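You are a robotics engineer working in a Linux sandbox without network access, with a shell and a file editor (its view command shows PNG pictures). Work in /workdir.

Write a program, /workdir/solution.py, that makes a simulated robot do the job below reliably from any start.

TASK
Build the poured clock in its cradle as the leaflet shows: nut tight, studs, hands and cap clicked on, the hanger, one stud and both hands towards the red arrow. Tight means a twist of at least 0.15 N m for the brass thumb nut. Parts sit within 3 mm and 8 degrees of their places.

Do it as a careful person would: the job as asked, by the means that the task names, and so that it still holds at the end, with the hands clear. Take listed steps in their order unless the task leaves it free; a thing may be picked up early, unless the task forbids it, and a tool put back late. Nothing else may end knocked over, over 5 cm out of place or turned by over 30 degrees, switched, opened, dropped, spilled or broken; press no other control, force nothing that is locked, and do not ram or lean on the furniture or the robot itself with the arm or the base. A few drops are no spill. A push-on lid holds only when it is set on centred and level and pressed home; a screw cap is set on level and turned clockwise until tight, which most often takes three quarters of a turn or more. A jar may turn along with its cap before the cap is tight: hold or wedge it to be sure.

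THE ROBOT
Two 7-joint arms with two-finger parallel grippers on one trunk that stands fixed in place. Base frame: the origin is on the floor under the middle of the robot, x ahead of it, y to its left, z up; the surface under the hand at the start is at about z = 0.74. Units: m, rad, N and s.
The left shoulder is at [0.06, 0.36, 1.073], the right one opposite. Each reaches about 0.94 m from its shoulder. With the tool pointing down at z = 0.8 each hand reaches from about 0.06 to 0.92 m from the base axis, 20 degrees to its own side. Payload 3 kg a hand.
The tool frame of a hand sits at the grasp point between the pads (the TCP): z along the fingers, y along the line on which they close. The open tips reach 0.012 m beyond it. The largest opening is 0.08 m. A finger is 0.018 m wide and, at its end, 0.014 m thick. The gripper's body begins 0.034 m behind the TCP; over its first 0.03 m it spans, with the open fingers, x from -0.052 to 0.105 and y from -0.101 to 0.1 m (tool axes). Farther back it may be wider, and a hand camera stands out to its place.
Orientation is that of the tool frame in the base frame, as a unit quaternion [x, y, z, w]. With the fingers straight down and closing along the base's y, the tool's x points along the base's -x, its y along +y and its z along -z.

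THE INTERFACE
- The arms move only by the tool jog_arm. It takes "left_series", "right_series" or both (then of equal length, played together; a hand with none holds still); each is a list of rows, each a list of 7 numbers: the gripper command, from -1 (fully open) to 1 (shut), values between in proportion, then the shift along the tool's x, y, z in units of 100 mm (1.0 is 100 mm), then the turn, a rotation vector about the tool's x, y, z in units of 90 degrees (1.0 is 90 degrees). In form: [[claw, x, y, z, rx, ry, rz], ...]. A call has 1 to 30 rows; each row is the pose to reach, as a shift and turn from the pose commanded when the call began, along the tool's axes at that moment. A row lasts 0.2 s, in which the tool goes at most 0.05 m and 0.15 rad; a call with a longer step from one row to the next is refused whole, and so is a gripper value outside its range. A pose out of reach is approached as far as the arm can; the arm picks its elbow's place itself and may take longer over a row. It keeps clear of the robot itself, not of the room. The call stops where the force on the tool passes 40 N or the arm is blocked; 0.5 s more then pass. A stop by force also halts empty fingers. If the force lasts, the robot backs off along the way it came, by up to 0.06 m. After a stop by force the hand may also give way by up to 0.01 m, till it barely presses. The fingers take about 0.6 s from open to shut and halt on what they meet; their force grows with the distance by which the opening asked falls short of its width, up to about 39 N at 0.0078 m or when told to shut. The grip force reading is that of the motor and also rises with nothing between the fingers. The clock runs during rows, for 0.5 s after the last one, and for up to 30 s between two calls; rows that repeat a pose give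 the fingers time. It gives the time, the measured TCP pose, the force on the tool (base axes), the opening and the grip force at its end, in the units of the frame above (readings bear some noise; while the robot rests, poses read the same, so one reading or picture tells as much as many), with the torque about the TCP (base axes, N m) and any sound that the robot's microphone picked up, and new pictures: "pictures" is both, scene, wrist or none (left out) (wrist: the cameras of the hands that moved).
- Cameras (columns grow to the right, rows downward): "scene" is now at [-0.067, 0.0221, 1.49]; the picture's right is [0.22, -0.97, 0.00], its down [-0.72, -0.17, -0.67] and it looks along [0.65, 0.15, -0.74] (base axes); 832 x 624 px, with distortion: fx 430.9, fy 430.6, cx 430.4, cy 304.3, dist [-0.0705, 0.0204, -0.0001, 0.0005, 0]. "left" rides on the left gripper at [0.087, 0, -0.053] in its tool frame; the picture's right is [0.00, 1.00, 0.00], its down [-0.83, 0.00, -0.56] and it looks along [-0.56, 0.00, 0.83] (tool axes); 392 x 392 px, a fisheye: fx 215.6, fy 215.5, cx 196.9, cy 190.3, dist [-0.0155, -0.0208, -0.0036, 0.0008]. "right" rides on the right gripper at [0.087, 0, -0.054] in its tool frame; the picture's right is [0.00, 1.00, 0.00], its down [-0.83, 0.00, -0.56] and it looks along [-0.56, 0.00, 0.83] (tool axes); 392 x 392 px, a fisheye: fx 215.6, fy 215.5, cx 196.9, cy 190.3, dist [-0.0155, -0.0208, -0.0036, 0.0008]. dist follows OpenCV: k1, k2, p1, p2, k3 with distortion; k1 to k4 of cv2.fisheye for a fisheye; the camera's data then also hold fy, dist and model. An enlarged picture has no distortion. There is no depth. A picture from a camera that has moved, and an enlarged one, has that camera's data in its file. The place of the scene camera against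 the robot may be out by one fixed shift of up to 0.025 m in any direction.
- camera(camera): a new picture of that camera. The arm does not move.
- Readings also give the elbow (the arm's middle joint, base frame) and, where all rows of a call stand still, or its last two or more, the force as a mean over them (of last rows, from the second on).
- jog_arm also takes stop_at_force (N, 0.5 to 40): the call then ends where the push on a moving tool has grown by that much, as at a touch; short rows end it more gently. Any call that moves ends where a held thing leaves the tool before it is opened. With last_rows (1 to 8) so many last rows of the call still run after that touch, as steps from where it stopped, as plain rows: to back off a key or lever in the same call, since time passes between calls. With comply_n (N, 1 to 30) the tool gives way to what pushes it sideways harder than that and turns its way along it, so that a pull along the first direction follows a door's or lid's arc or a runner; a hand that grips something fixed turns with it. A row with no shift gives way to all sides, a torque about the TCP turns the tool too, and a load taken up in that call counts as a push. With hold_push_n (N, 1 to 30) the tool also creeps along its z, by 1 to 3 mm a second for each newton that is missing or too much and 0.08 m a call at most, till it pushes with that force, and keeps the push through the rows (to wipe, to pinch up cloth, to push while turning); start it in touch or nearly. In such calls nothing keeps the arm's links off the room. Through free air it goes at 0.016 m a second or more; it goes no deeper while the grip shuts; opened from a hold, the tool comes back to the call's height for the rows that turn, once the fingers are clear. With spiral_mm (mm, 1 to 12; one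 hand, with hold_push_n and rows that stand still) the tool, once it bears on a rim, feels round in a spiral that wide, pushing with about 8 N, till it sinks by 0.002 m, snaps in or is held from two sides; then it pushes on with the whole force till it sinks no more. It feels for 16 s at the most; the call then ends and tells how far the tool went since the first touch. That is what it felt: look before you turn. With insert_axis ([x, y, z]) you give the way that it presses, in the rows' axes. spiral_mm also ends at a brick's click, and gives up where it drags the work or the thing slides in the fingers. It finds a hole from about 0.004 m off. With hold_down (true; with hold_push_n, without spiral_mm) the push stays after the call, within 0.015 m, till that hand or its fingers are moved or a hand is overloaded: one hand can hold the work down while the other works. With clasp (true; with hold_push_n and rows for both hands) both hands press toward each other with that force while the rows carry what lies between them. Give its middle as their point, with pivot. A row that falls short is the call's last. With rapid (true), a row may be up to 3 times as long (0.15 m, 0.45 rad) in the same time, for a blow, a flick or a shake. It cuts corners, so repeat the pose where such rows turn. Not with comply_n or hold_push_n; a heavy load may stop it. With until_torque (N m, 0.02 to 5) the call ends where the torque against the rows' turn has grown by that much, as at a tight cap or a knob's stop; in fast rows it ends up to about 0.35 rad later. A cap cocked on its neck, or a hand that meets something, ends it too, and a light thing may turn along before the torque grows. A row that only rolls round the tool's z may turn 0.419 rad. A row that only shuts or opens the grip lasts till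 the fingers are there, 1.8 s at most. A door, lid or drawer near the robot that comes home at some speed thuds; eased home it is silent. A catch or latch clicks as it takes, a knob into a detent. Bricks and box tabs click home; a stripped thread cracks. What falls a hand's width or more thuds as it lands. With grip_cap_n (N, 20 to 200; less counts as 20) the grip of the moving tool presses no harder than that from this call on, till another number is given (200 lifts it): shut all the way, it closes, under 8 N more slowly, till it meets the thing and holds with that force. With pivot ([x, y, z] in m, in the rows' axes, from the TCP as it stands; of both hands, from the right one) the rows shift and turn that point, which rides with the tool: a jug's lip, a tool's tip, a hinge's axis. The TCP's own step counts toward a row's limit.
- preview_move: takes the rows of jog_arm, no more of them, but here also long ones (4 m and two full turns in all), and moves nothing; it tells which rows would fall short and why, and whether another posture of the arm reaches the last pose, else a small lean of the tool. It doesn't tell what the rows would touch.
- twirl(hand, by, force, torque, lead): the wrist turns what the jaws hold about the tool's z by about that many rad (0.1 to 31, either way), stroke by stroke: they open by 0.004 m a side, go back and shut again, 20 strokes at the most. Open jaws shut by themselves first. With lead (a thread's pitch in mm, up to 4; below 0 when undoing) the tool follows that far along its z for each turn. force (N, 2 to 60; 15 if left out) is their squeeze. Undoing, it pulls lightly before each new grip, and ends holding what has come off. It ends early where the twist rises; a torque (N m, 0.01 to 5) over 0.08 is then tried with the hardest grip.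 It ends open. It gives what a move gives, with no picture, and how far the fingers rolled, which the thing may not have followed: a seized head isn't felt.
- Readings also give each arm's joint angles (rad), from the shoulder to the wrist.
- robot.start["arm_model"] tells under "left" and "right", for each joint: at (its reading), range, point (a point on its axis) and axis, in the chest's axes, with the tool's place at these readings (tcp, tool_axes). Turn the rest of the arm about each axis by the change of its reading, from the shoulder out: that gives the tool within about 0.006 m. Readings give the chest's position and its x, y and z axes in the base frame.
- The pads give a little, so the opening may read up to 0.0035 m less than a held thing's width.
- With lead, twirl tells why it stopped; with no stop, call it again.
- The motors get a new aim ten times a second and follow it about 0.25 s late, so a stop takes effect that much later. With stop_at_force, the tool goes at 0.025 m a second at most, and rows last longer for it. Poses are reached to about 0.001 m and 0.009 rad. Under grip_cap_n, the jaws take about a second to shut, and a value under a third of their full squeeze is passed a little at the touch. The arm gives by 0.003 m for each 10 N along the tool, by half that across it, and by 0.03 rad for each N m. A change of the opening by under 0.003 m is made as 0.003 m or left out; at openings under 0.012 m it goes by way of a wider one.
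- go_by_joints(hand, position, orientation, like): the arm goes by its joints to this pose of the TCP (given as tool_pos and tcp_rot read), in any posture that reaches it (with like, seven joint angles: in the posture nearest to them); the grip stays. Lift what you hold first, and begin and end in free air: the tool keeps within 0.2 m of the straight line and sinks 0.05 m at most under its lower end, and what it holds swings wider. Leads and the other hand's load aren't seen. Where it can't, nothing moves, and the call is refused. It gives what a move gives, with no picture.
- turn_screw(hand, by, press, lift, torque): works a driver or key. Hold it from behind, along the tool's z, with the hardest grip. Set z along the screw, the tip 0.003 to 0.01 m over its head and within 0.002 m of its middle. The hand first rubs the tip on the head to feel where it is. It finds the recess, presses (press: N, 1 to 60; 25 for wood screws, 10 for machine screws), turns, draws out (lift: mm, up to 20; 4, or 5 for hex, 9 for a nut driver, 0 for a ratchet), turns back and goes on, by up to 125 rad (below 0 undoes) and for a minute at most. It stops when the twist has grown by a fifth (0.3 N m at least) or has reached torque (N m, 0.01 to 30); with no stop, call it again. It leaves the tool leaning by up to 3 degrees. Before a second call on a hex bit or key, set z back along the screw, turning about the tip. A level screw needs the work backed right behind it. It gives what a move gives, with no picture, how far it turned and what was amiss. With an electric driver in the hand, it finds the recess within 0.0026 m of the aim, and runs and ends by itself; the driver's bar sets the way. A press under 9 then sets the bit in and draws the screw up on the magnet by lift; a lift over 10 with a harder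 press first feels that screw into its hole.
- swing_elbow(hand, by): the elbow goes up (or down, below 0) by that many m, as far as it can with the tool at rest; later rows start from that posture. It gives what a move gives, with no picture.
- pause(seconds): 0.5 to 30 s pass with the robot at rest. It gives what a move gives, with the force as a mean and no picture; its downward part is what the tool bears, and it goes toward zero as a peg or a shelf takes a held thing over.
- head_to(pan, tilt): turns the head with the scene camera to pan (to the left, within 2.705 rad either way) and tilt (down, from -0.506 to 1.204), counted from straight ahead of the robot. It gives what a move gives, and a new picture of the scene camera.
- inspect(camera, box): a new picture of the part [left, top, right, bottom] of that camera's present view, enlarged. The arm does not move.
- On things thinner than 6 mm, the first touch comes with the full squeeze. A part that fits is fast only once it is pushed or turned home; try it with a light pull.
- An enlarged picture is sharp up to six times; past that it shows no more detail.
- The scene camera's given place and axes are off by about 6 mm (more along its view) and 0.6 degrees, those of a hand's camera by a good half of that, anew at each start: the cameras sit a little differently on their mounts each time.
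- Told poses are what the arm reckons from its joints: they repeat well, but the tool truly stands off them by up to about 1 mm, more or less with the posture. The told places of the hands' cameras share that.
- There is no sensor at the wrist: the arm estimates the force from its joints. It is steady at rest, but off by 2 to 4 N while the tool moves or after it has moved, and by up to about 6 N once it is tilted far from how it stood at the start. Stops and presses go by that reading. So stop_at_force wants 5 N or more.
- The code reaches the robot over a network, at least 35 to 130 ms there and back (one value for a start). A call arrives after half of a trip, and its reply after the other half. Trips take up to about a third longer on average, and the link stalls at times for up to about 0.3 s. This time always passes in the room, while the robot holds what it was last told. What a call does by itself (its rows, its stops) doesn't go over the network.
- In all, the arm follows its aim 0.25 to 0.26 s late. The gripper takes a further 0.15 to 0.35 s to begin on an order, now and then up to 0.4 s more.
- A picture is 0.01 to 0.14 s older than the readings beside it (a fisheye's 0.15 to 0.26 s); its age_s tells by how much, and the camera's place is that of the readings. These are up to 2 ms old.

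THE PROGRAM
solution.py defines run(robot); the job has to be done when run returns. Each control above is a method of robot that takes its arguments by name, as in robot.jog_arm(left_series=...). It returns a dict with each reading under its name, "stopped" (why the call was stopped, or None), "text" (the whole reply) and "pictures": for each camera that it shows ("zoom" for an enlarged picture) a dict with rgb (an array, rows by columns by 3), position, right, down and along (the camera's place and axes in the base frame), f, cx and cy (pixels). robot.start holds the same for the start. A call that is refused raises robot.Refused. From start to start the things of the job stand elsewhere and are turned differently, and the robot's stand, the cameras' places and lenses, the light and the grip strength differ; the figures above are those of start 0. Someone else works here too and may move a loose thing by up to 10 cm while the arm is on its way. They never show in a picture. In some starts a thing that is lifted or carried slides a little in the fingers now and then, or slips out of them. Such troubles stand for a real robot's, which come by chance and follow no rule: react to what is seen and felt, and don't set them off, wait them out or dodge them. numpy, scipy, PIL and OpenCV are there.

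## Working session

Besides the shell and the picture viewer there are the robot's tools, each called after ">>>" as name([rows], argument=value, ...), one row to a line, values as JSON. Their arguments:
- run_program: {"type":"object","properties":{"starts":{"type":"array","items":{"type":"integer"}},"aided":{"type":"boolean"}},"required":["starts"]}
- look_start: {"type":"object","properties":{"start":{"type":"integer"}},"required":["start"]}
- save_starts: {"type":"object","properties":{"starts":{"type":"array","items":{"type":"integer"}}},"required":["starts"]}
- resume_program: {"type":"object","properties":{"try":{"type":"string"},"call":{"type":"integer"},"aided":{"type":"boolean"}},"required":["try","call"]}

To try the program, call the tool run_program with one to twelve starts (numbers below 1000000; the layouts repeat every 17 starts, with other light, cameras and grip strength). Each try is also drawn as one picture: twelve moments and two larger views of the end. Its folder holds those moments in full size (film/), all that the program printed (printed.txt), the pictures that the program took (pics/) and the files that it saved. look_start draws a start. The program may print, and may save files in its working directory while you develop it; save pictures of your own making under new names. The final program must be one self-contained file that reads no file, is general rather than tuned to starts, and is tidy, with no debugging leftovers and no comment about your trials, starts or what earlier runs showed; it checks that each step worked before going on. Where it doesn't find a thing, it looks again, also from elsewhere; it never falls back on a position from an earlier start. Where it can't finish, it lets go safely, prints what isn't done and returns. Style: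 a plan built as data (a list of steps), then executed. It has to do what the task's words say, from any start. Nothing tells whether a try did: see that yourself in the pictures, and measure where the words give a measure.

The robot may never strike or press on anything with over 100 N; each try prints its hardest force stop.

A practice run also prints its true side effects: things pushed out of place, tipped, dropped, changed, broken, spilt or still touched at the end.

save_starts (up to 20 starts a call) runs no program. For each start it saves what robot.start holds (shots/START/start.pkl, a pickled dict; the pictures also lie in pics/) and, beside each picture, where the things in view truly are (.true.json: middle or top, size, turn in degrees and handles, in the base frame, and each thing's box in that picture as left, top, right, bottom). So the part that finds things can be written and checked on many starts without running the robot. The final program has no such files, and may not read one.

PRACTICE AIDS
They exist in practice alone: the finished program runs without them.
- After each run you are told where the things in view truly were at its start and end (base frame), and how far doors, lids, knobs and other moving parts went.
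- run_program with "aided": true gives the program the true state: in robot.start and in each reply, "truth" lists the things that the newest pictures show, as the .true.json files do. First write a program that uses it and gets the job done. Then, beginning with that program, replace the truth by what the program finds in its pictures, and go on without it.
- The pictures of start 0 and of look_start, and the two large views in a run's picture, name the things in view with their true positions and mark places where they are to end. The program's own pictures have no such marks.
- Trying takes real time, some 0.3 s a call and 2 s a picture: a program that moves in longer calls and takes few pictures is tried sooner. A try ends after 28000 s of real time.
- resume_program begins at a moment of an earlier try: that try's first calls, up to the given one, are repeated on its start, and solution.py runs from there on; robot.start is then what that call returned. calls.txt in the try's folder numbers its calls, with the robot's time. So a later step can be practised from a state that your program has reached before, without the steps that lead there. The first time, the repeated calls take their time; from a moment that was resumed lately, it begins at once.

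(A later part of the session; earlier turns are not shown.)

>>> run_program(starts=[327,448,449,450,451,452,453,454,455,456,457,458])

```text
start 327: the program ran to its end; ended at 1233 s after 530 calls; force stops 0; side effects: none; picture: runs/099_start327/film.png
truly, at the start (base frame, m): clock cradle middle [0.694, 0.037, 0.763], turned 104.0 degrees; black clock movement middle [0.513, 0.298, 0.773], turned 48.0 degrees; poured clock face middle [0.676, 0.332, 0.782], turned -97.0 degrees; brass thumb nut middle [0.397, -0.166, 0.744], turned -25.0 degrees; brass hour stud middle [0.739, -0.278, 0.756], turned 111.0 degrees; brass hour stud middle [0.671, -0.357, 0.756], turned -138.0 degrees; brass hour stud middle [0.824, -0.305, 0.756], turned 127.0 degrees; brass hour stud middle [0.711, -0.239, 0.756], turned 102.0 degrees; short yellow hand middle [0.64, -0.185, 0.759], turned -90.0 degrees; long white hand middle [0.649, -0.245, 0.759], turned -90.0 degrees; red centre cap middle [0.686, -0.169, 0.753], turned -86.0 degrees; clock face board middle [0.626, 0.337, 0.759], turned -97.0 degrees; clock hand board middle [0.678, -0.25, 0.749], turned -90.0 degrees; clock leaflet middle [0.947, 0.043, 0.873], turned -90.0 degrees
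truly, at the end (base frame, m): clock cradle middle [0.694, 0.037, 0.763], turned 104.0 degrees; black clock movement middle [0.701, 0.039, 0.794], turned 104.0 degrees; poured clock face middle [0.71, 0.041, 0.789], turned -77.0 degrees; brass thumb nut middle [0.71, 0.041, 0.796], turned -12.0 degrees; brass hour stud middle [0.694, 0.111, 0.794], turned 155.0 degrees; brass hour stud middle [0.726, -0.028, 0.794], turned -110.0 degrees; brass hour stud middle [0.641, 0.026, 0.794], turned 158.0 degrees; brass hour stud middle [0.779, 0.057, 0.794], turned 116.0 degrees; short yellow hand middle [0.692, 0.037, 0.805], turned 103.0 degrees; long white hand middle [0.683, 0.035, 0.811], turned 104.0 degrees; red centre cap middle [0.71, 0.041, 0.818], turned -102.0 degrees; clock face board middle [0.626, 0.337, 0.759], turned -97.0 degrees
nut tight, a stud hole to the arrow: the face has turned away from the arrow
The clock is built.

start 448: the program ran to its end; ended at 1088 s after 493 calls; force stops 1, the hardest at 42 N; side effects: none; picture: runs/099_start448/film.png
truly, at the start (base frame, m): clock cradle middle [0.686, -0.07, 0.763], turned 90.0 degrees; black clock movement middle [0.539, 0.274, 0.773], turned 166.0 degrees; poured clock face middle [0.7, 0.333, 0.782], turned -100.0 degrees; brass thumb nut middle [0.395, -0.247, 0.744], turned -66.0 degrees; brass hour stud middle [0.842, -0.361, 0.746], turned 92.0 degrees; brass hour stud middle [0.738, -0.201, 0.756], turned -161.0 degrees; brass hour stud middle [0.752, -0.285, 0.756], turned 69.0 degrees; brass hour stud middle [0.785, -0.42, 0.747], turned -42.0 degrees; short yellow hand middle [0.64, -0.235, 0.759], turned -90.0 degrees; long white hand middle [0.649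, -0.295, 0.759], turned -90.0 degrees; red centre cap middle [0.724, -0.281, 0.753], turned -14.0 degrees; clock face board middle [0.651, 0.342, 0.759], turned -100.0 degrees; clock leaflet middle [0.95, 0.008, 0.873], turned -90.0 degrees
truly, at the end (base frame, m): clock cradle middle [0.686, -0.07, 0.763], turned 90.0 degrees; black clock movement middle [0.693, -0.069, 0.794], turned 90.0 degrees; poured clock face middle [0.701, -0.07, 0.789], turned -90.0 degrees; brass thumb nut middle [0.702, -0.069, 0.796], turned -69.0 degrees; brass hour stud middle [0.63, -0.07, 0.794], turned -152.0 degrees; brass hour stud middle [0.772, -0.069, 0.794], turned 150.0 degrees; brass hour stud middle [0.701, -0.141, 0.794], turned 84.0 degrees; brass hour stud middle [0.701, 0.001, 0.794], turned -101.0 degrees; short yellow hand middle [0.684, -0.069, 0.805], turned 90.0 degrees; long white hand middle [0.675, -0.07, 0.811], turned 92.0 degrees; red centre cap middle [0.702, -0.069, 0.818], turned 16.0 degrees; clock face board middle [0.651, 0.343, 0.759], turned -100.0 degrees
The clock is built.

start 449: the program ran to its end; ended at 1286 s after 564 calls; force stops 1, the hardest at 43 N; side effects: none; picture: runs/099_start449/film.png
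truly, at the start (base frame, m): clock cradle middle [0.641, 0.084, 0.763], turned -114.0 degrees; black clock movement middle [0.35, 0.275, 0.764], turned 46.0 degrees; poured clock face middle [0.728, 0.35, 0.782], turned -90.0 degrees; brass thumb nut middle [0.545, -0.333, 0.753], turned 19.0 degrees; brass hour stud middle [0.719, -0.198, 0.756], turned 24.0 degrees; brass hour stud middle [0.757, -0.333, 0.756], turned 119.0 degrees; brass hour stud middle [0.645, -0.149, 0.756], turned -38.0 degrees; brass hour stud middle [0.789, -0.35, 0.756], turned 89.0 degrees; short yellow hand middle [0.637, -0.178, 0.759], turned -92.0 degrees; long white hand middle [0.645, -0.238, 0.759], turned -92.0 degrees; red centre cap middle [0.634, -0.287, 0.753], turned 179.0 degrees; clock face board middle [0.678, 0.35, 0.759], turned -90.0 degrees; clock hand board middle [0.673, -0.244, 0.749], turned -92.0 degrees
truly, at the end (base frame, m): clock cradle middle [0.641, 0.084, 0.763], turned -114.0 degrees; black clock movement middle [0.636, 0.087, 0.794], turned -114.0 degrees; poured clock face middle [0.628, 0.09, 0.789], turned -114.0 degrees; brass thumb nut middle [0.628, 0.091, 0.796], turned 36.0 degrees; brass hour stud middle [0.657, 0.155, 0.794], turned 47.0 degrees; brass hour stud middle [0.599, 0.026, 0.794], turned 154.0 degrees; brass hour stud middle [0.693, 0.061, 0.794], turned -74.0 degrees; brass hour stud middle [0.563, 0.12, 0.794], turned 51.0 degrees; short yellow hand middle [0.645, 0.084, 0.805], turned -113.0 degrees; long white hand middle [0.653, 0.08, 0.81], turned -114.0 degrees; red centre cap middle [0.628, 0.091, 0.818], turned -145.0 degrees
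face over the shaft: the cradle has moved
face over the shaft: the cradle has moved
face over the shaft: the cradle has moved
face over the shaft: the left arm was stopped: stopped in row 11 (left hand): the force on the tool changed by as much as was asked; the commanded pose now lies on the row's line, as far along as the tool got
The clock is built.

start 450: the program ran to its end; ended at 1528 s after 665 calls; force stops 0; side effects: none; picture: runs/099_start450/film.png
truly, at the start (base frame, m): clock cradle middle [0.756, 0.108, 0.763], turned -14.0 degrees; black clock movement middle [0.503, 0.332, 0.768], turned 131.0 degrees; poured clock face middle [0.745, 0.414, 0.782], turned -96.0 degrees; brass thumb nut middle [0.592, -0.137, 0.753], turned -121.0 degrees; brass hour stud middle [0.701, -0.089, 0.756], turned -61.0 degrees; brass hour stud middle [0.863, -0.103, 0.756], turned -124.0 degrees; brass hour stud middle [0.781, -0.284, 0.756], turned 47.0 degrees; brass hour stud middle [0.898, -0.134, 0.747], turned 165.0 degrees; short yellow hand middle [0.681, -0.125, 0.759], turned -89.0 degrees; long white hand middle [0.691, -0.184, 0.759], turned -89.0 degrees; red centre cap middle [0.751, -0.149, 0.753], turned 152.0 degrees; clock face board middle [0.695, 0.419, 0.759], turned -96.0 degrees; clock hand board middle [0.72, -0.189, 0.749], turned -89.0 degrees
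truly, at the end (base frame, m): clock cradle middle [0.754, 0.106, 0.763], turned -14.0 degrees; black clock movement middle [0.754, 0.1, 0.794], turned -14.0 degrees; poured clock face middle [0.751, 0.091, 0.789], turned -104.0 degrees; brass thumb nut middle [0.751, 0.092, 0.796], turned -112.0 degrees; brass hour stud middle [0.819, 0.074, 0.794], turned 2.0 degrees; brass hour stud middle [0.733, 0.023, 0.794], turned -98.0 degrees; brass hour stud middle [0.768, 0.16, 0.794], turned 123.0 degrees; brass hour stud middle [0.682, 0.109, 0.794], turned 145.0 degrees; short yellow hand middle [0.755, 0.109, 0.805], turned -11.0 degrees; long white hand middle [0.758, 0.118, 0.811], turned -14.0 degrees; red centre cap middle [0.751, 0.092, 0.818], turned 167.0 degrees
nut tight, a stud hole to the arrow: the face has turned away from the arrow
second stud clicked in: the stud and its place are not seen where they were
second stud clicked in: the stud and its place are not seen where they were
fourth stud clicked in: the stud is not where it was seen
The clock is built.

start 451: the program ran to its end; ended at 1055 s after 477 calls; force stops 0; side effects: none; picture: runs/099_start451/film.png
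truly, at the start (base frame, m): clock cradle middle [0.697, -0.054, 0.763], turned 77.0 degrees; black clock movement middle [0.53, 0.182, 0.773], turned 7.0 degrees; poured clock face middle [0.728, 0.262, 0.782], turned -89.0 degrees; brass thumb nut middle [0.527, -0.252, 0.753], turned -3.0 degrees; brass hour stud middle [0.692, -0.357, 0.756], turned -123.0 degrees; brass hour stud middle [0.738, -0.37, 0.756], turned 172.0 degrees; brass hour stud middle [0.754, -0.221, 0.746], turned -38.0 degrees; brass hour stud middle [0.684, -0.323, 0.756], turned 32.0 degrees; short yellow hand middle [0.627, -0.297, 0.759], turned -93.0 degrees; long white hand middle [0.633, -0.357, 0.759], turned -93.0 degrees; red centre cap middle [0.745, -0.337, 0.753], turned -70.0 degrees; clock face board middle [0.678, 0.261, 0.759], turned -89.0 degrees; clock hand board middle [0.661, -0.364, 0.749], turned -93.0 degrees; clock leaflet middle [0.95, -0.053, 0.873], turned -89.0 degrees
truly, at the end (base frame, m): clock cradle middle [0.698, -0.054, 0.763], turned 77.0 degrees; black clock movement middle [0.704, -0.055, 0.794], turned 77.0 degrees; poured clock face middle [0.714, -0.057, 0.789], turned -105.0 degrees; brass thumb nut middle [0.713, -0.057, 0.796], turned -6.0 degrees; brass hour stud middle [0.732, 0.012, 0.794], turned -91.0 degrees; brass hour stud middle [0.645, -0.039, 0.794], turned 162.0 degrees; brass hour stud middle [0.695, -0.126, 0.794], turned -105.0 degrees; brass hour stud middle [0.782, -0.075, 0.794], turned 90.0 degrees; short yellow hand middle [0.696, -0.053, 0.805], turned 76.0 degrees; long white hand middle [0.687, -0.051, 0.811], turned 77.0 degrees; red centre cap middle [0.713, -0.057, 0.818], turned -40.0 degrees; clock hand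 board middle [0.661, -0.364, 0.749], turned -93.0 degrees
The clock is built.

start 452: the program ran to its end; ended at 1131 s after 517 calls; force stops 0; side effects: none; picture: runs/099_start452/film.png
truly, at the start (base frame, m): clock cradle middle [0.638, 0.122, 0.763], turned -5.0 degrees; black clock movement middle [0.562, 0.411, 0.77], turned 97.0 degrees; poured clock face middle [0.781, 0.493, 0.782], turned -91.0 degrees; brass thumb nut middle [0.529, -0.141, 0.753], turned -79.0 degrees; brass hour stud middle [0.62, -0.19, 0.756], turned -174.0 degrees; brass hour stud middle [0.7, -0.062, 0.756], turned -64.0 degrees; brass hour stud middle [0.745, -0.128, 0.756], turned 147.0 degrees; brass hour stud middle [0.841, -0.243, 0.747], turned -142.0 degrees; short yellow hand middle [0.64, -0.085, 0.759], turned -90.0 degrees; long white hand middle [0.649, -0.145, 0.759], turned -90.0 degrees; red centre cap middle [0.712, -0.209, 0.753], turned -26.0 degrees; clock hand board middle [0.678, -0.15, 0.749], turned -90.0 degrees
truly, at the end (base frame, m): clock cradle middle [0.639, 0.122, 0.763], turned -5.0 degrees; black clock movement middle [0.639, 0.117, 0.794], turned -5.0 degrees; poured clock face middle [0.637, 0.108, 0.789], turned -96.0 degrees; brass thumb nut middle [0.638, 0.108, 0.796], turned -69.0 degrees; brass hour stud middle [0.708, 0.101, 0.794], turned -150.0 degrees; brass hour stud middle [0.644, 0.178, 0.794], turned -65.0 degrees; brass hour stud middle [0.631, 0.037, 0.794], turned 170.0 degrees; brass hour stud middle [0.567, 0.115, 0.794], turned -98.0 degrees; short yellow hand middle [0.64, 0.126, 0.805], turned -5.0 degrees; long white hand middle [0.64, 0.135, 0.811], turned -5.0 degrees; red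 centre cap middle [0.638, 0.108, 0.818], turned -3.0 degrees
movement into the nest, hanger to the arrow: the movement has slipped out of the fingers
The clock is built.

start 453: the program ran to its end; ended at 1090 s after 471 calls; force stops 0; side effects: none; picture: runs/099_start453/film.png
truly, at the start (base frame, m): clock cradle middle [0.649, 0.102, 0.763], turned -85.0 degrees; black clock movement middle [0.545, 0.289, 0.773], turned -170.0 degrees; poured clock face middle [0.709, 0.389, 0.782], turned -84.0 degrees; brass thumb nut middle [0.524, -0.13, 0.749], turned 75.0 degrees; brass hour stud middle [0.71, -0.155, 0.756], turned 13.0 degrees; brass hour stud middle [0.822, -0.264, 0.756], turned -55.0 degrees; brass hour stud middle [0.679, -0.396, 0.746], turned -4.0 degrees; brass hour stud middle [0.705, -0.298, 0.756], turned -17.0 degrees; short yellow hand middle [0.64, -0.185, 0.759], turned -90.0 degrees; long white hand middle [0.649, -0.245, 0.759], turned -90.0 degrees; red centre cap middle [0.787, -0.351, 0.753], turned 172.0 degrees; clock face board middle [0.659, 0.384, 0.759], turned -84.0 degrees; clock hand board middle [0.678, -0.25, 0.749], turned -90.0 degrees; clock leaflet middle [0.942, 0.06, 0.873], turned -90.0 degrees
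truly, at the end (base frame, m): clock cradle middle [0.65, 0.102, 0.763], turned -85.0 degrees; black clock movement middle [0.644, 0.102, 0.794], turned -85.0 degrees; poured clock face middle [0.635, 0.1, 0.789], turned -83.0 degrees; brass thumb nut middle [0.635, 0.101, 0.796], turned 94.0 degrees; brass hour stud middle [0.706, 0.108, 0.794], turned 34.0 degrees; brass hour stud middle [0.565, 0.092, 0.794], turned -13.0 degrees; brass hour stud middle [0.627, 0.171, 0.794], turned -141.0 degrees; brass hour stud middle [0.643, 0.03, 0.794], turned 19.0 degrees; short yellow hand middle [0.653, 0.103, 0.805], turned -85.0 degrees; long white hand middle [0.662, 0.104, 0.811], turned -85.0 degrees; red centre cap middle [0.635, 0.101, 0.818], turned 116.0 degrees; clock face board middle [0.659, 0.384, 0.759], turned -84.0 degrees
The clock is built.

start 454: the program ran to its end; ended at 1258 s after 545 calls; force stops 0; side effects: none; picture: runs/099_start454/film.png
truly, at the start (base frame, m): clock cradle middle [0.728, 0.0, 0.763], turned -90.0 degrees; black clock movement middle [0.472, 0.232, 0.768], turned 122.0 degrees; poured clock face middle [0.727, 0.294, 0.782], turned -102.0 degrees; brass thumb nut middle [0.548, -0.191, 0.744], turned -34.0 degrees; brass hour stud middle [0.786, -0.294, 0.756], turned -70.0 degrees; brass hour stud middle [0.799, -0.254, 0.756], turned 16.0 degrees; brass hour stud middle [0.791, -0.182, 0.747], turned -144.0 degrees; short yellow hand middle [0.69, -0.235, 0.759], turned -90.0 degrees; long white hand middle [0.699, -0.295, 0.759], turned -90.0 degrees; red centre cap middle [0.796, -0.214, 0.753], turned -63.0 degrees; clock face board middle [0.679, 0.304, 0.759], turned -102.0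 degrees; clock hand board middle [0.728, -0.3, 0.749], turned -90.0 degrees
truly, at the end (base frame, m): clock cradle middle [0.728, 0.0, 0.763], turned -90.0 degrees; black clock movement middle [0.722, 0.001, 0.794], turned -90.0 degrees; poured clock face middle [0.714, 0.0, 0.789], turned -90.0 degrees; brass thumb nut middle [0.713, 0.001, 0.796], turned -35.0 degrees; brass hour stud middle [0.714, -0.071, 0.794], turned -84.0 degrees; brass hour stud middle [0.713, 0.071, 0.794], turned -11.0 degrees; brass hour stud middle [0.643, 0.0, 0.794], turned -169.0 degrees; brass hour stud middle [0.785, 0.001, 0.794], turned 158.0 degrees; short yellow hand middle [0.731, 0.001, 0.805], turned -90.0 degrees; long white hand middle [0.74, 0.001, 0.811], turned -90.0 degrees; red centre cap middle [0.713, 0.001, 0.818], turned -48.0 degrees
movement into the nest, hanger to the arrow: the movement has slipped out of the fingers
nut tight, a stud hole to the arrow: the face has turned away from the arrow
The clock is built.

start 455: the program ran to its end; ended at 1064 s after 470 calls; force stops 0; side effects: none; picture: runs/099_start455/film.png
truly, at the start (base frame, m): clock cradle middle [0.694, 0.079, 0.763], turned -154.0 degrees; black clock movement middle [0.523, 0.412, 0.773], turned 82.0 degrees; poured clock face middle [0.709, 0.368, 0.782], turned -97.0 degrees; brass thumb nut middle [0.514, -0.317, 0.744], turned -164.0 degrees; brass hour stud middle [0.767, -0.166, 0.756], turned 10.0 degrees; brass hour stud middle [0.719, -0.337, 0.756], turned 12.0 degrees; brass hour stud middle [0.691, -0.216, 0.756], turned -100.0 degrees; brass hour stud middle [0.682, -0.279, 0.756], turned -177.0 degrees; short yellow hand middle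 [0.64, -0.185, 0.759], turned -90.0 degrees; long white hand middle [0.649, -0.245, 0.759], turned -90.0 degrees; red centre cap middle [0.777, -0.37, 0.744], turned 162.0 degrees; clock face board middle [0.66, 0.374, 0.759], turned -97.0 degrees; clock leaflet middle [0.943, 0.05, 0.873], turned -90.0 degrees; clock hand board middle [0.678, -0.25, 0.749], turned -90.0 degrees
truly, at the end (base frame, m): clock cradle middle [0.694, 0.08, 0.763], turned -154.0 degrees; black clock movement middle [0.692, 0.085, 0.794], turned -154.0 degrees; poured clock face middle [0.688, 0.093, 0.789], turned -64.0 degrees; brass thumb nut middle [0.688, 0.093, 0.796], turned -155.0 degrees; brass hour stud middle [0.656, 0.157, 0.794], turned 64.0 degrees; brass hour stud middle [0.625, 0.062, 0.794], turned 54.0 degrees; brass hour stud middle [0.752, 0.125, 0.794], turned -85.0 degrees; brass hour stud middle [0.72, 0.03, 0.794], turned -107.0 degrees; short yellow hand middle [0.696, 0.077, 0.805], turned -154.0 degrees; long white hand middle [0.7, 0.069, 0.811], turned -154.0 degrees; red centre cap middle [0.688, 0.093, 0.818], turned 113.0 degrees; clock face board middle [0.66, 0.374, 0.759], turned -97.0 degrees
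The clock is built.

start 456: the program ran to its end; ended at 429 s after 217 calls; force stops 0; side effects: none; picture: runs/099_start456/film.png
truly, at the start (base frame, m): clock cradle middle [0.727, -0.038, 0.763], turned 79.0 degrees; black clock movement middle [0.561, 0.28, 0.773], turned 158.0 degrees; poured clock face middle [0.734, 0.273, 0.782], turned -78.0 degrees; brass thumb nut middle [0.448, -0.242, 0.744], turned -168.0 degrees; brass hour stud middle [0.788, -0.258, 0.756], turned -174.0 degrees; brass hour stud middle [0.687, -0.333, 0.756], turned -61.0 degrees; brass hour stud middle [0.819, -0.318, 0.756], turned 61.0 degrees; short yellow hand middle [0.69, -0.235, 0.759], turned -90.0 degrees; long white hand middle [0.699, -0.295, 0.759], turned -90.0 degrees; red centre cap middle [0.854, -0.407, 0.753], turned 22.0 degrees; clock face board middle [0.685, 0.262, 0.759], turned -78.0 degrees; clock hand board middle [0.728, -0.3, 0.749], turned -90.0 degrees
truly, at the end (base frame, m): clock cradle middle [0.727, -0.038, 0.763], turned 79.0 degrees; black clock movement middle [0.733, -0.04, 0.794], turned 79.0 degrees; poured clock face middle [0.786, 0.17, 0.768], turned -65.0 degrees; brass thumb nut middle [0.448, -0.242, 0.744], turned -168.0 degrees; brass hour stud middle [0.788, -0.258, 0.756], turned -174.0 degrees; brass hour stud middle [0.687, -0.333, 0.756], turned -61.0 degrees; brass hour stud middle [0.891, -0.422, 0.747], turned 115.0 degrees; brass hour stud middle [0.819, -0.318, 0.756], turned 61.0 degrees; short yellow hand middle [0.69, -0.235, 0.759], turned -90.0 degrees; long white hand middle [0.699, -0.295, 0.759], turned -90.0 degrees; red centre cap middle [0.854, -0.407, 0.753], turned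 22.0 degrees
face over the shaft: the cradle has moved
face over the shaft: the cradle has moved
face over the shaft: the face is not properly between the fingers
face over the shaft: the face is not where it was seen
face over the shaft: the face is not where it was seen
face over the shaft: the face is not where it was seen
face over the shaft: the face is not where it was seen
face over the shaft: the face is not where it was seen
face over the shaft: the face is not where it was seen
face over the shaft: the face is not where it was seen
Not done: face over the shaft; nut tight, a stud hole to the arrow; first stud clicked in; second stud clicked in; third stud clicked in; fourth stud clicked in; yellow hand clicked on, to the arrow; white hand clicked on, to the arrow; cap clicked on

start 457: the program ran to its end; ended at 1177 s after 519 calls; force stops 0; side effects: none; picture: runs/099_start457/film.png
truly, at the start (base frame, m): clock cradle middle [0.741, -0.081, 0.763], turned 160.0 degrees; black clock movement middle [0.621, 0.129, 0.773], turned -173.0 degrees; poured clock face middle [0.766, 0.26, 0.782], turned -82.0 degrees; brass thumb nut middle [0.684, -0.314, 0.753], turned -167.0 degrees; short yellow hand middle [0.74, -0.285, 0.759], turned -90.0 degrees; long white hand middle [0.749, -0.345, 0.759], turned -90.0 degrees; clock face board middle [0.716, 0.254, 0.759], turned -82.0 degrees
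truly, at the end (base frame, m): clock cradle middle [0.741, -0.081, 0.763], turned 159.0 degrees; black clock movement middle [0.744, -0.075, 0.794], turned 159.0 degrees; poured clock face middle [0.747, -0.066, 0.789], turned -109.0 degrees; brass thumb nut middle [0.747, -0.067, 0.796], turned -162.0 degrees; brass hour stud middle [0.724, -0.134, 0.794], turned -62.0 degrees; brass hour stud middle [0.68, -0.043, 0.794], turned 58.0 degrees; brass hour stud middle [0.77, 0.001, 0.794], turned -89.0 degrees; short yellow hand middle [0.741, -0.083, 0.805], turned 159.0 degrees; long white hand middle [0.738, -0.092, 0.811], turned 159.0 degrees; red centre cap middle [0.747, -0.067, 0.818], turned -20.0 degrees
third stud clicked in: the stud has slipped out of the fingers
white hand clicked on, to the arrow: the white hand has slipped out of the fingers
The clock is built.

start 458: the program ran to its end; ended at 1194 s after 507 calls; force stops 0; side effects: none; picture: runs/099_start458/film.png
truly, at the start (base frame, m): clock cradle middle [0.639, 0.116, 0.763], turned 103.0 degrees; black clock movement middle [0.529, 0.363, 0.773], turned 109.0 degrees; poured clock face middle [0.698, 0.428, 0.782], turned -94.0 degrees; brass thumb nut middle [0.546, -0.061, 0.753], turned -43.0 degrees; brass hour stud middle [0.647, -0.171, 0.756], turned -105.0 degrees; brass hour stud middle [0.682, -0.248, 0.756], turned -118.0 degrees; brass hour stud middle [0.694, -0.038, 0.756], turned 65.0 degrees; brass hour stud middle [0.723, -0.246, 0.756], turned 151.0 degrees; short yellow hand middle [0.623, -0.08, 0.759], turned -87.0 degrees; long white hand middle [0.635, -0.14, 0.759], turned -87.0 degrees; red centre cap middle [0.75, -0.149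, 0.753], turned -75.0 degrees; clock hand board middle [0.664, -0.143, 0.749], turned -87.0 degrees; clock face board middle [0.648, 0.431, 0.759], turned -94.0 degrees; clock leaflet middle [0.938, 0.152, 0.873], turned -92.0 degrees
truly, at the end (base frame, m): clock cradle middle [0.64, 0.116, 0.763], turned 103.0 degrees; black clock movement middle [0.646, 0.117, 0.794], turned 103.0 degrees; poured clock face middle [0.654, 0.12, 0.789], turned -78.0 degrees; brass thumb nut middle [0.655, 0.119, 0.796], turned -33.0 degrees; brass hour stud middle [0.724, 0.135, 0.794], turned -61.0 degrees; brass hour stud middle [0.639, 0.189, 0.794], turned -89.0 degrees; brass hour stud middle [0.67, 0.05, 0.794], turned 65.0 degrees; brass hour stud middle [0.585, 0.105, 0.794], turned 179.0 degrees; short yellow hand middle [0.637, 0.115, 0.805], turned 102.0 degrees; long white hand middle [0.629, 0.113, 0.811], turned 103.0 degrees; red centre cap middle [0.655, 0.119, 0.818], turned -1.0 degrees; clock face board middle [0.648, 0.431, 0.759], turned -94.0 degrees
movement into the nest, hanger to the arrow: the movement has slipped out of the fingers
The clock is built.
```

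```bash
cd /workdir; W=170 dev/lg 099_start456 2 2 | head -90; cat dev/ob
```

```text
=== step 2 at call 45 real 85s: face over the shaft
 survey cra:[740 -40] mov:[752 -43] fac:[735 274] nut:[437 -236] stu:[672 -331],[806 -319],[775 -258],[875 -424] yel:[659 -233] whi:[662 -294] cap:[840 -409]
 survey cra:[740 -40] mov:[752 -43] fac:[735 274] nut:[437 -236] stu:[672 -331],[806 -319],[775 -258],[875 -424] yel:[659 -233] whi:[662 -294] cap:[840 -409]
 obs16 fitted<identify s0.95 [733.6 273.5 779.6] y0.0 t0.6 d[-1,0.1 0.6]
 obs18 lift_face<fit_face s0.83 [731.2 272.6 779.6] y0.0 t0.0 d[-2.4 0.9 0,]
59 118s lift_face<fit_face l [718.2 315.8 803.6] hd 20 ln 0 rl -51 F[0,0,0] w80.0 
60 121s lift_face<fit_face l [713,332.6 801.5] hd 20 ln 0 rl -49 F[1,-1,-1] w21.3 
62 125s lift_face<fit_face l [714.2 328.6 830.2] hd 20 ln 0 rl -67 F[0,-2,0] w6.0 
63 127s lift_face<fit_face l [713.9 328.5 880.8] hd 20 ln 0 rl -67 F[0,0,-2] w6.0 
 obs19 hold_face<fit_face s0.82 [732.4 -41.7 828.8] y-170.1 t17.9 d[-9.7 -1.8 0.2]
66 133s hold_face<fit_face l [736.8 24.4 853.2] hd 10 ln 0 rl -72 F[0,0,0] w6.0 
 obs20 check_cradle<fit_face s0.87 [736.9 -41.5 740.7] y168.2 t0.0 d[-5.3 0.6 0.1]
>>> face over the shaft: the cradle has moved
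 obs21 hold_face<set_aside s0.88 [736.3 274.5 821.7] y-160.1 t18.2 d[2.7 0.1 0.3]
71 140s hold_face<set_aside l [716.6 338.2 846,] hd 20 ln 0 rl -72 F[-1,-1,1] w6.0 
72 141s lay_face<set_aside l [716.7 338,843.7] hd 20 ln 0 rl -72 F[0,-1,0] w6.0 
73 144s lower<lay_face l [716.4 337.8 826.3] hd 20 ln 0 rl -72 F[0,0,-1] w6.0 
74 150s lay_face<set_aside l [709,357,804] hd 20 ln 0 rl -52 F[0,-2,-1] w78.6 
75 152s lay_face<set_aside l [702,376.4 883.1] hd 20 ln 0 rl -52 F[0,0,0] w78.6 
 survey cra:[740 -40] mov:[752 -43] fac:[740 272] nut:[437 -237] stu:[673 -331],[876 -424],[806 -318],[775 -258],[698 215] yel:[659 -233] whi:[662 -294] cap:[840 -408]
 survey cra:[740 -40] mov:[752 -43] fac:[740 272] nut:[437 -237] stu:[673 -331],[876 -424],[806 -318],[775 -258] yel:[658 -234] whi:[662 -294] cap:[840 -408]
 obs22 fitted<identify s0.94 [739.1 271.1 779.5] y0.0 t0.2 d[-1.3 0.6 0.5]
 obs24 lift_face<fit_face s0.85 [736.8 269.9 779.4] y0.0 t0.0 d[-2.3 -1.2 0,]
87 177s lift_face<fit_face l [723.9 314.1 803.7] hd 20 ln 0 rl -51 F[-1,1,-2] w78.6 
88 180s lift_face<fit_face l [718,329.1 801.8] hd 20 ln 0 rl -49 F[0,-1,-1] w21.0 
90 184s lift_face<fit_face l [719,326,830.6] hd 20 ln 0 rl -67 F[-1,0,-1] w6.0 
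91 186s lift_face<fit_face l [719,325.9 881,] hd 19 ln 0 rl -67 F[0,0,-3] w6.0 
 obs25 hold_face<fit_face s0.81 [733.3 -43.2 827.9] y-170.3 t18.1 d[-8.8 -2.4 0.4]
94 191s hold_face<fit_face l [735.1 25.2 853.7] hd 10 ln 0 rl -72 F[-1,0,0] w6.0 
 obs26 check_cradle<fit_face s0.87 [736.7 -41.5 740.7] y168.2 t0.0 d[-5.4 0.5 0.1]
>>> face over the shaft: the cradle has moved
 obs27 hold_face<set_aside s0.88 [741.8 271.7 821.1] y-160.1 t18.2 d[2.7 0.5 0.4]
99 198s hold_face<set_aside l [721.5 336.1 846.8] hd 20 ln 0 rl -72 F[0,-1,-1] w6.0 
100 199s lay_face<set_aside l [720.6 336.1 843.5] hd 20 ln 0 rl -72 F[0,-1,-1] w6.0 
101 202s lower<lay_face l [720.6 335.6 826.5] hd 20 ln 0 rl -72 F[0,-1,-1] w6.0 
102 209s lay_face<set_aside l [713.9 355.7 803.2] hd 20 ln 0 rl -52 F[-1,-2,-1] w78.5 
103 211s lay_face<set_aside l [706.6 374,883.3] hd 20 ln 0 rl -52 F[0,-1,-2] w78.5 
 survey cra:[740 -40] mov:[752 -43] fac:[755 261] nut:[437 -236] stu:[673 -331],[775 -258],[876 -423],[807 -318] yel:[658 -233] whi:[662 -294] cap:[840 -408]
 survey cra:[740 -40] mov:[752 -43] fac:[755 261] nut:[437 -236] stu:[673 -331],[775 -257],[875 -423],[806 -318] yel:[659 -233] whi:[662 -294] cap:[840 -408]
 obs28 fitted<identify s0.95 [755.1 261.9 779.6] y0.0 t0.7 d[0.4 0.6 0.6]
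 obs30 lift_face<fit_face s0.87 [752.3 261.2 779.5] y0.0 t0.0 d[-2.8 0.8 0,]
117 244s lift_face<fit_face l [739.7 306.8 804.1] hd 20 ln 0 rl -51 F[-2,4,-1] w78.8 
118 247s lift_face<fit_face l [733.7 319.7 801.4] hd 20 ln 0 rl -49 F[1,0,-1] w21.0 
120 251s lift_face<fit_face l [735.6 315.3 830.4] hd 20 ln 0 rl -67 F[1,-1,0] w0.0 
121 253s lift_face<fit_face l [734.9 315.5 880.6] hd 20 ln 0 rl -67 F[0,0,-1] w0.0 
>>> face over the shaft: the face is not properly between the fingers
 survey cra:[740 -40] mov:[753 -43] fac:[766 169] nut:[436 -237] stu:[806 -319],[673 -331],[775 -258],[875 -424] yel:[659 -234] whi:[662 -294] cap:[840 -409]
 survey cra:[740 -40] mov:[753 -43] fac:[766 169] nut:[436 -236] stu:[806 -319],[673 -331],[775 -258],[875 -424] yel:[659 -234] whi:[662 -294] cap:[840 -409]
 obs31 fitted<identify s0.48 [786.6 170.1 781.5] y0.0 t1.4 d[20.4 1.5 2.5]
>>> face over the shaft: the face is not where it was seen
 survey cra:[740 -40] mov:[753 -43] fac:[766 169] nut:[436 -236] stu:[807 -319],[673 -331],[775 -258],[875 -424] yel:[659 -234] whi:[662 -294] cap:[840 -409]
 survey cra:[740 -40] mov:[753 -43] fac:[766 169] nut:[436 -236] stu:[673 -331],[806 -319],[775 -258],[876 -424] yel:[659 -234] whi:[662 -294] cap:[840 -409]
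 obs33 fitted<identify s0.42 [784.6 174.1 776.5] y0.0 t1.4 d[18.4 5.4 -2.5]
>>> face over the shaft: the face is not where it was seen
 survey cra:[740 -40] mov:[753 -43] fac:[766 169] nut:[436 -236] stu:[807 -319],[673 -331],[775 -258],[876 -424] yel:[659 -234] whi:[662 -294] cap:[840 -409]
 survey cra:[740 -40] mov:[753 -43] fac:[766 169] nut:[436 -236] stu:[673 -332],[807 -319],[775 -258],[875 -424] yel:[659 -234] whi:[662 -294] cap:[840 -409]
 obs35 fitted<identify s0.53 [786.9 171.1 776.9] y0.0 t1.5 d[20.8 2.5 -2.1]
>>> face over the shaft: the face is not where it was seen
 survey cra:[740 -40] mov:[753 -43] fac:[766 169] nut:[436 -237] stu:[807 -319],[673 -331],[775 -258],[876 -424] yel:[659 -234] whi:[662 -294] cap:[840 -409]
 survey cra:[740 -40] mov:[753 -43] fac:[766 169] nut:[436 -237] stu:[807 -319],[673 -331],[775 -258],[875 -424] yel:[659 -234] whi:[662 -294] cap:[840 -409]
 obs37 fitted<identify s0.49 [786.6 170.4 781.4] y0.0 t1.2 d[20.5 1.7 2.4]
>>> face over the shaft: the face is not where it was seen
 survey cra:[740 -40] mov:[753 -43] fac:[766 169] nut:[436 -236] stu:[807 -319],[673 -331],[775 -258],[875 -424] yel:[659 -234] whi:[662 -294] cap:[840 -409]
 survey cra:[740 -40] mov:[753 -43] fac:[766 169] nut:[436 -236] stu:[806 -319],[673 -331],[775 -258],[876 -424] yel:[659 -234] whi:[662 -294] cap:[841 -409]
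 obs39 fitted<identify s0.40 [784.4 174.4 775.3] y0.0 t1.1 d[18.2 5.8 -3.7]
>>> face over the shaft: the face is not where it was seen
 survey cra:[740 -40] mov:[753 -43] fac:[766 169] nut:[436 -236] stu:[807 -319],[673 -331],[775 -258],[875 -424] yel:[659 -234] whi:[662 -294] cap:[840 -409]
 survey cra:[740 -40] mov:[753 -43] fac:[766 169] nut:[436 -236] stu:[673 -331],[806 -319],[775 -258],[876 -424] yel:[659 -234] whi:[662 -294] cap:[840 -409]
 obs41 fitted<identify s0.53 [787.2 171.1 777.1] y0.0 t1.5 d[21,2.5 -1.9]
>>> face over the shaft: the face is not where it was seen
 survey cra:[740 -40] mov:[753 -43] fac:[766 169] nut:[436 -236] stu:[806 -319],[673 -331],[775 -258],[876 -424] yel:[659 -234] whi:[662 -294] cap:[840 -409]
 survey cra:[740 -40] mov:[753 -43] fac:[766 169] nut:[436 -236] stu:[806 -319],[673 -331],[775 -258],[876 -424] yel:[659 -234] whi:[662 -294] cap:[840 -409]
 obs43 fitted<identify s0.48 [786.3 170.6 781.4] y0.0 t1.3 d[20.1 2,2.4]
>>> face over the shaft: the face is not where it was seen
>>> Not done: face over the shaft; nut tight, a stud hole to the arrow; first stud clicked in; second stud clicked in; third stud clicked in; fourth stud clicked in; yell
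=== end at call 217 real 371s
#!/usr/bin/env python3
import sys,glob,cv2,os
sys.path.insert(0,'/workdir/dev')
from mont import mont
run=sorted(glob.glob('/workdir/runs/*'+sys.argv[1]))[-1]; idx=list(eval(sys.argv[2])); idx=[i for i in idx if os.path.exists(f'{run}/obs/{i:03d}.jpg')]
mont([cv2.imread(f'{run}/obs/{i:03d}.jpg')[...,::-1] for i in idx],'/tmp/m.png',int(sys.argv[3]) if len(sys.argv)>3 else 4,int(sys.argv[4]) if len(sys.argv)>4 else 400)
```

```bash
cd /workdir; W=170 dev/lg 099_start449 2 2 | grep -v "follow\|lay_face" | head -90; grep -h "check_cradle" runs/099_*/log.txt | cut -c1-120
```

```text
=== step 2 at call 47 real 98s: face over the shaft
 survey cra:[630 92] mov:[641 90] fac:[729 350] nut:[548 -336] stu:[793 -353],[648 -151],[761 -337],[721 -199] yel:[620 -179] whi:[623 -240] cap:[638 -290]
 survey cra:[630 93] mov:[642 90] fac:[729 350] nut:[548 -336] stu:[793 -353],[647 -150],[760 -336],[722 -199] yel:[620 -179] whi:[624 -240] cap:[638 -289]
 obs16 fitted<identify s0.94 [728.2 351.4 780.4] y0.0 t0.5 d[-1.2 1.6 1.4]
 obs18 lift_face<fit_face s0.87 [726.3 350.4 780.4] y0.0 t0.1 d[-1.9 0.9 0,]
61 137s lift_face<fit_face l [712.8 394.2 804.2] hd 20 ln 0 rl -51 F[1,-1,5] w80.0 
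62 141s lift_face<fit_face l [707.4 410,802.6] hd 20 ln 0 rl -49 F[2,-3,5] w21.2 
64 145s lift_face<fit_face l [708.5 406,831.2] hd 20 ln 0 rl -67 F[2,-4,4] w6.1 
65 147s lift_face<fit_face l [708,406.4 881.6] hd 20 ln 0 rl -67 F[2,-3,6] w6.1 
 obs19 hold_face<fit_face s0.87 [627.6 87.2 827.7] y175.0 t17.5 d[2.1 -3.1 0.9]
68 152s hold_face<fit_face l [631.2 156.9 853.2] hd -5 ln 0 rl -72 F[1,-4,5] w6.1 
 obs20 check_cradle<fit_face s0.97 [630.4 90,740.5] y-23.5 t0.1 d[5,0.4 0,]
>>> face over the shaft: the cradle has moved
 obs21 hold_face<set_aside s0.89 [729,352.2 822.6] y-165.0 t17.7 d[1.2 0.4 0.2]
73 160s hold_face<set_aside l [710.5 416.6 847.2] hd 14 ln 0 rl -72 F[0,-2,5] w6.1 
 survey cra:[631 92] mov:[641 90] fac:[734 347] nut:[548 -337] stu:[793 -354],[760 -337],[722 -200],[647 -151] yel:[620 -180] whi:[623 -241] cap:[638 -291]
 survey cra:[631 92] mov:[641 90] fac:[734 347] nut:[548 -337] stu:[793 -354],[722 -200],[647 -151],[760 -337] yel:[620 -180] whi:[623 -241] cap:[638 -291]
 obs22 fitted<identify s0.92 [733.1 346.3 779.7] y0.0 t0.6 d[-1.1 0.6 0.7]
 obs24 lift_face<fit_face s0.88 [731.2 345.5 779.7] y0.0 t0.1 d[-1.9 0.8 0,]
90 198s lift_face<fit_face l [718,390.3 804.3] hd 20 ln 0 rl -51 F[1,1,5] w78.8 
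91 201s lift_face<fit_face l [711.8 404.2 801.8] hd 20 ln 0 rl -49 F[2,-2,5] w21.0 
93 206s lift_face<fit_face l [713.7 400.2 830.7] hd 21 ln 0 rl -67 F[1,-2,5] w6.1 
94 208s lift_face<fit_face l [713.4 400.5 880.5] hd 20 ln 0 rl -67 F[1,-3,4] w6.1 
 obs25 hold_face<fit_face s0.87 [627.3 88.4 827.6] y175.1 t17.6 d[1.4 -2.1 0.6]
97 213s hold_face<fit_face l [631.5 155.7 853,] hd -5 ln 0 rl -72 F[0,-2,4] w6.1 
 obs26 check_cradle<fit_face s0.97 [630.4 89.9 740.5] y-23.5 t0.1 d[5,0.3 0,]
>>> face over the shaft: the cradle has moved
 obs27 hold_face<set_aside s0.88 [732.2 346.1 821.6] y-170.0 t17.9 d[0.2 0.8 0.3]
102 220s hold_face<set_aside l [721.9 412.5 846.3] hd 10 ln 0 rl -72 F[2,-4,6] w6.1 
 survey cra:[631 92] mov:[641 90] fac:[736 343] nut:[548 -337] stu:[793 -354],[647 -151],[722 -200],[760 -337] yel:[620 -180] whi:[623 -241] cap:[638 -290]
 survey cra:[631 92] mov:[642 90] fac:[736 343] nut:[548 -337] stu:[793 -353],[761 -337],[647 -151],[722 -200] yel:[620 -180] whi:[623 -241] cap:[638 -290]
 obs28 fitted<identify s0.94 [734.8 343.5 780.4] y0.0 t0.7 d[-1.3 0.5 1.4]
 obs30 lift_face<fit_face s0.87 [732.5 342.4 780.4] y0.0 t0.1 d[-2.3 -1.1 0,]
119 260s lift_face<fit_face l [719.5 386.6 804.3] hd 20 ln 0 rl -51 F[1,-1,6] w78.5 
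120 263s lift_face<fit_face l [713.8 402.5 802.2] hd 20 ln 0 rl -49 F[1,-2,5] w21.0 
122 267s lift_face<fit_face l [715.1 398.3 830.9] hd 20 ln 0 rl -67 F[3,-2,5] w6.1 
123 269s lift_face<fit_face l [714.8 398.2 881.5] hd 20 ln 0 rl -67 F[2,-2,5] w6.1 
 obs31 hold_face<fit_face s0.87 [626.5 85.9 826.4] y175.0 t17.8 d[1.1 -4.4 -1.3]
126 275s hold_face<fit_face l [631.2 158.2 853.7] hd -5 ln 0 rl -72 F[2,-3,4] w6.1 
 obs32 check_cradle<fit_face s0.97 [630.4 90,740.5] y-23.5 t0.1 d[5,0.5 0,]
>>> face over the shaft: the cradle has moved
 obs33 hold_face<set_aside s0.88 [734.9 342.8 822.2] y-170.0 t17.5 d[0.2 -1.3 0.4]
131 282s hold_face<set_aside l [722.7 411.5 847.5] hd 11 ln 0 rl -72 F[2,-3,4] w6.1 
 survey cra:[631 92] mov:[641 90] fac:[739 333] nut:[548 -337] stu:[793 -354],[647 -151],[722 -200],[761 -337] yel:[620 -180] whi:[623 -241] cap:[638 -291]
 survey cra:[631 92] mov:[641 90] fac:[739 333] nut:[548 -337] stu:[793 -354],[722 -200],[647 -151],[761 -337] yel:[620 -180] whi:[623 -241] cap:[638 -291]
 obs34 fitted<identify s0.93 [736.9 333.5 780.3] y0.0 t0.7 d[-2,0,1.3]
 obs36 lift_face<fit_face s0.88 [735,332.8 780.3] y0.0 t0.1 d[-1.9 0.6 0,]
147 319s lift_face<fit_face l [719.9 381,804.4] hd 20 ln 0 rl -51 F[2,-2,5] w78.5 TOUCH
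>>> face over the shaft: the left arm was stopped: TOUCH
 survey cra:[631 92] mov:[641 90] fac:[740 330] nut:[548 -338] stu:[761 -338],[722 -200],[648 -151],[793 -354] yel:[620 -180] whi:[624 -241] cap:[638 -291]
 survey cra:[631 92] mov:[641 90] fac:[740 330] nut:[548 -337] stu:[761 -338],[793 -354],[722 -200],[648 -151] yel:[620 -180] whi:[624 -241] cap:[638 -291]
 obs37 fitted<identify s0.92 [738.8 328.9 779.9] y0.0 t0.6 d[-1.1 0.8 0.9]
 obs39 lift_face<fit_face s0.88 [736.8 328,779.9] y0.0 t0.1 d[-2,0.9 0,]
162 349s lift_face<fit_face l [723.2 370.8 804.1] hd 20 ln 0 rl -51 F[-1,-2,6] w78.5 
163 352s lift_face<fit_face l [717.4 387.6 802.4] hd 20 ln 0 rl -49 F[1,-2,5] w20.8 
165 356s lift_face<fit_face l [719.4 384.1 831.5] hd 20 ln 0 rl -67 F[1,-2,6] w6.1 
166 358s lift_face<fit_face l [719.4 383.8 881.4] hd 20 ln 0 rl -67 F[2,-3,5] w6.1 
 obs40 hold_face<fit_face s0.86 [625.8 83.1 826.6] y174.7 t17.6 d[1.5 -7.3 -2.3]
169 363s hold_face<fit_face l [632.1 159.9 854.3] hd -5 ln 0 rl -72 F[0,-3,4] w6.1 
 obs41 check_cradle<fit_face s0.96 [630.4 89.9 740.5] y-23.5 t0.1 d[5,0.4 0,]
 obs42 fitted<identify s0.91 [627.3 89.1 787.2] y-23.7 t0.2 d[1.9 0.4 0.8]
=== step 3 at call 178 real 375s: nut tight, a stud hole to the arrow
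   obs20 check_cradle<fit_face s0.72 [707.2  40.8 739.7] yaw -166.6 tilt 0.1 d[-0.9 -0.4 -0. ]
   obs18 check_cradle<fit_face s0.85 [700.5 -70.1 740.4] yaw -179.8 tilt 0.1 d[-1.1  0.5 -0.1]
   obs20 check_cradle<fit_face s0.97 [630.4  90.  740.5] yaw -23.5 tilt 0.1 d[5.  0.4 0. ]
   obs26 check_cradle<fit_face s0.97 [630.4  89.9 740.5] yaw -23.5 tilt 0.1 d[5.  0.3 0. ]
   obs32 check_cradle<fit_face s0.97 [630.4  90.  740.5] yaw -23.5 tilt 0.1 d[5.  0.5 0. ]
   obs41 check_cradle<fit_face s0.96 [630.4  89.9 740.5] yaw -23.5 tilt 0.1 d[5.  0.4 0. ]
   obs20 check_cradle<fit_face s0.61 [755.5  93.  741.2] yaw 76.4 tilt 0.0 d[4.1 0.  0. ]
   obs20 check_cradle<fit_face s0.90 [709.9 -58.5 740. ] yaw 166.2 tilt 0.0 d[-0.9 -0.5 -0. ]
   obs26 check_cradle<fit_face s0.59 [638.1 108.1 740.5] yaw 84.6 tilt 0.0 d[ 1.2  0.6 -0. ]
   obs18 check_cradle<fit_face s0.92 [636.6  98.8 739.9] yaw 5.5 tilt 0.1 d[ 1.5 -0.7 -0. ]
   obs26 check_cradle<fit_face s0.93 [713.4  -0.7 740.7] yaw 0.0 tilt 0.1 d[ 1.6 -0.3 -0. ]
   obs18 check_cradle<fit_face s0.87 [689.1  92.7 740.7] yaw -64.3 tilt 0.1 d[ 0.7 -0.5 -0.1]
   obs20 check_cradle<fit_face s0.87 [736.9 -41.5 740.7] yaw 168.2 tilt 0.0 d[-5.3 -0.6 -0.1]
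   obs26 check_cradle<fit_face s0.87 [736.7 -41.5 740.7] yaw 168.2 tilt 0.0 d[-5.4 -0.5 -0.1]
   obs20 check_cradle<fit_face s0.87 [745.1 -70.2 741.3] yaw -110.7 tilt 0.1 d[ 1.6 -2.2  0. ]
   obs27 check_cradle<fit_face s0.92 [652.7 118.  740.6] yaw -167.1 tilt 0.0 d[ 0.1 -1.5 -0. ]
```

```bash
cd /workdir; cat runs/*/printed.txt | grep -o "the [a-z ]* has slipped out" | sort | uniq -c; for d in runs/0[5-9]*; do grep -l "slipped" $d/printed.txt; done | wc -l; ls -d runs/0[5-9]* | wc -l; sed -n '/def is_passable/,/def hold_face/p' src/g_job.py; grep -h "check_cradle" runs/0[6-9]*/log.txt | grep obs | sed 's/.*s\([01]\.[0-9]*\) .* d\[/\1 /; s/\].*//' | awk '{printf "%.2f %.1f; ", $1, sqrt($2*$2+$3*$3)}'
```

```text
     15 the cap has slipped out
     23 the movement has slipped out
     21 the nut has slipped out
     39 the stud has slipped out
     10 the white hand has slipped out
      6 the yellow hand has slipped out
78
259
    def is_passable(self, arm, path):
        tools = [tool for tool, _ in path[::3]]
        room = min(self.terrain.clearance(tool(BODY), 5) for tool in tools)
        return room > -2 * MM and all(map(arm.reaches, tools[::3]))

    def lift_face(self, arm, face):
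        """Levers the face off its stand and pinches its rim."""
        for heading in np.sign(arm.shoulder[1]) * RIM_HEADINGS:
            under, lever, pinched = lever_path(arm, face.at, heading)
            if self.is_passable(arm, under + lever + pinched):
                break
        else:
            raise Trouble("there is no way to lift the face")
        self.stand = flat(face.at, heading)
        self.park(keep=arm)
        arm.travel(under[0][0], Terrain(self.terrain.heights, [face(points_of(PARTS["face"].shape))]), WIDEST)
        seen = observe(self.head.look(face(drum(110, 0))), PARTS["face"].shape, guess(face, (3, 3, 0.1), 0.1))
        if seen.support < 0.4 or norm(seen.pose.at - face.at) > 4 * MM:
            raise Trouble("the face has moved")
        arm.follow(*zip(*under), stop_at_force=8)
        arm.follow(*zip(*lever), touching=True)
        arm.grip(0, touching=True)
        arm.follow(*zip(*pinched), touching=True)
        arm.load, arm.hold = "face", pinch(arm)
        arm.move(arm.aim + 0.05 * UP, step=0.01)
        self.check_load(arm)

    def release_over(self, arm, support):
        """Where to loosen the pinch over a support: the place of the face's middle, with the tool's orientation."""
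        for (slope, height, askew), heading in product(LAYINGS, np.sign(arm.shoulder[1]) * RIM_HEADINGS):
            release = Pose(support.at + height * MM * UP, rim_grasp(arm, support.at, heading, slope * DEG, 0).rot)
            tool = release @ Pose(-pinch(arm)(PARTS["face"].middle))
            if (abs(wrap(heading - support.yaw, 90 * DEG)) < askew * DEG
                    and self.is_passable(arm, laying_path(arm, tool, support.at[2]))):
                return release
        raise Trouble("there is no way to lay the face down")

    def hold_face(self, arm, release):
0.89 2.6; 0.74 1.4; 0.80 2.2; 0.91 2.8; 0.90 2.0; 0.85 2.1; 0.91 2.0; 0.96 1.1; 0.86 4.6; 0.80 3.0; 0.88 2.2; 0.88 2.2; 0.96 2.1; 0.96 1.8; 0.90 2.3; 0.63 1.5; 0.89 2.4; 0.80 0.8; 0.91 1.4; 0.94 0.4; 0.89 1.5; 0.65 0.5; 0.93 2.5; 0.84 2.3; 0.65 1.7; 0.89 2.4; 0.93 2.6; 0.91 2.1; 0.95 2.6; 0.96 1.8; 0.93 2.1; 0.89 1.7; 0.88 4.6; 0.94 1.1; 0.63 1.2; 0.88 2.7; 0.79 0.7; 0.95 1.4; 0.84 4.0; 0.85 0.7; 0.86 2.8; 0.96 2.3; 0.62 0.7; 0.93 1.7; 0.57 2.7; 0.85 3.8; 0.95 3.1; 0.80 1.4; 0.78 1.9; 0.89 2.5; 0.93 2.6; 0.67 1.9; 0.81 1.4; 0.92 1.8; 0.95 1.7; 0.95 0.8; 0.87 3.7; 0.75 3.9; 0.89 4.4; 0.95 2.1; 0.59 0.8; 0.91 2.2; 0.85 1.9; 0.93 1.5; 0.92 1.8; 0.90 0.9; 0.88 1.8; 0.96 1.9; 0.68 2.5; 0.80 3.1; 0.80 2.2; 0.91 1.4; 0.95 3.7; 0.92 2.7; 0.91 2.5; 0.86 2.1; 0.97 1.4; 0.68 2.6; 0.87 1.4; 0.84 1.8; 0.96 0.9; 0.95 3.3; 0.91 1.7; 0.84 1.3; 0.86 1.1; 0.85 1.7; 0.84 1.7; 0.95 1.5; 0.97 1.7; 0.94 2.9; 0.64 1.6; 0.72 1.0; 0.85 1.2; 0.97 5.0; 0.97 5.0; 0.97 5.0; 0.96 5.0; 0.61 4.1; 0.90 1.0; 0.59 1.3; 0.92 1.7; 0.93 1.6; 0.87 0.9; 0.87 5.3; 0.87 5.4; 0.87 2.7; 0.92 1.5; grep: runs/076_start400/printed.txt: No such file or directory
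grep: runs/076_start401/printed.txt: No such file or directory
grep: runs/076_start402/printed.txt: No such file or directory
grep: runs/076_start403/printed.txt: No such file or directory
grep: runs/076_start404/printed.txt: No such file or directory
grep: runs/076_start405/printed.txt: No such file or directory
grep: runs/076_start406/printed.txt: No such file or directory
grep: runs/076_start407/printed.txt: No such file or directory
grep: runs/076_start408/printed.txt: No such file or directory
grep: runs/076_start409/printed.txt: No such file or directory
grep: runs/076_start410/printed.txt: No such file or directory
grep: runs/076_start411/printed.txt: No such file or directory
grep: runs/077_start400/printed.txt: No such file or directory
grep: runs/078_start400/printed.txt: No such file or directory
grep: runs/079_start406/printed.txt: No such file or directory
```

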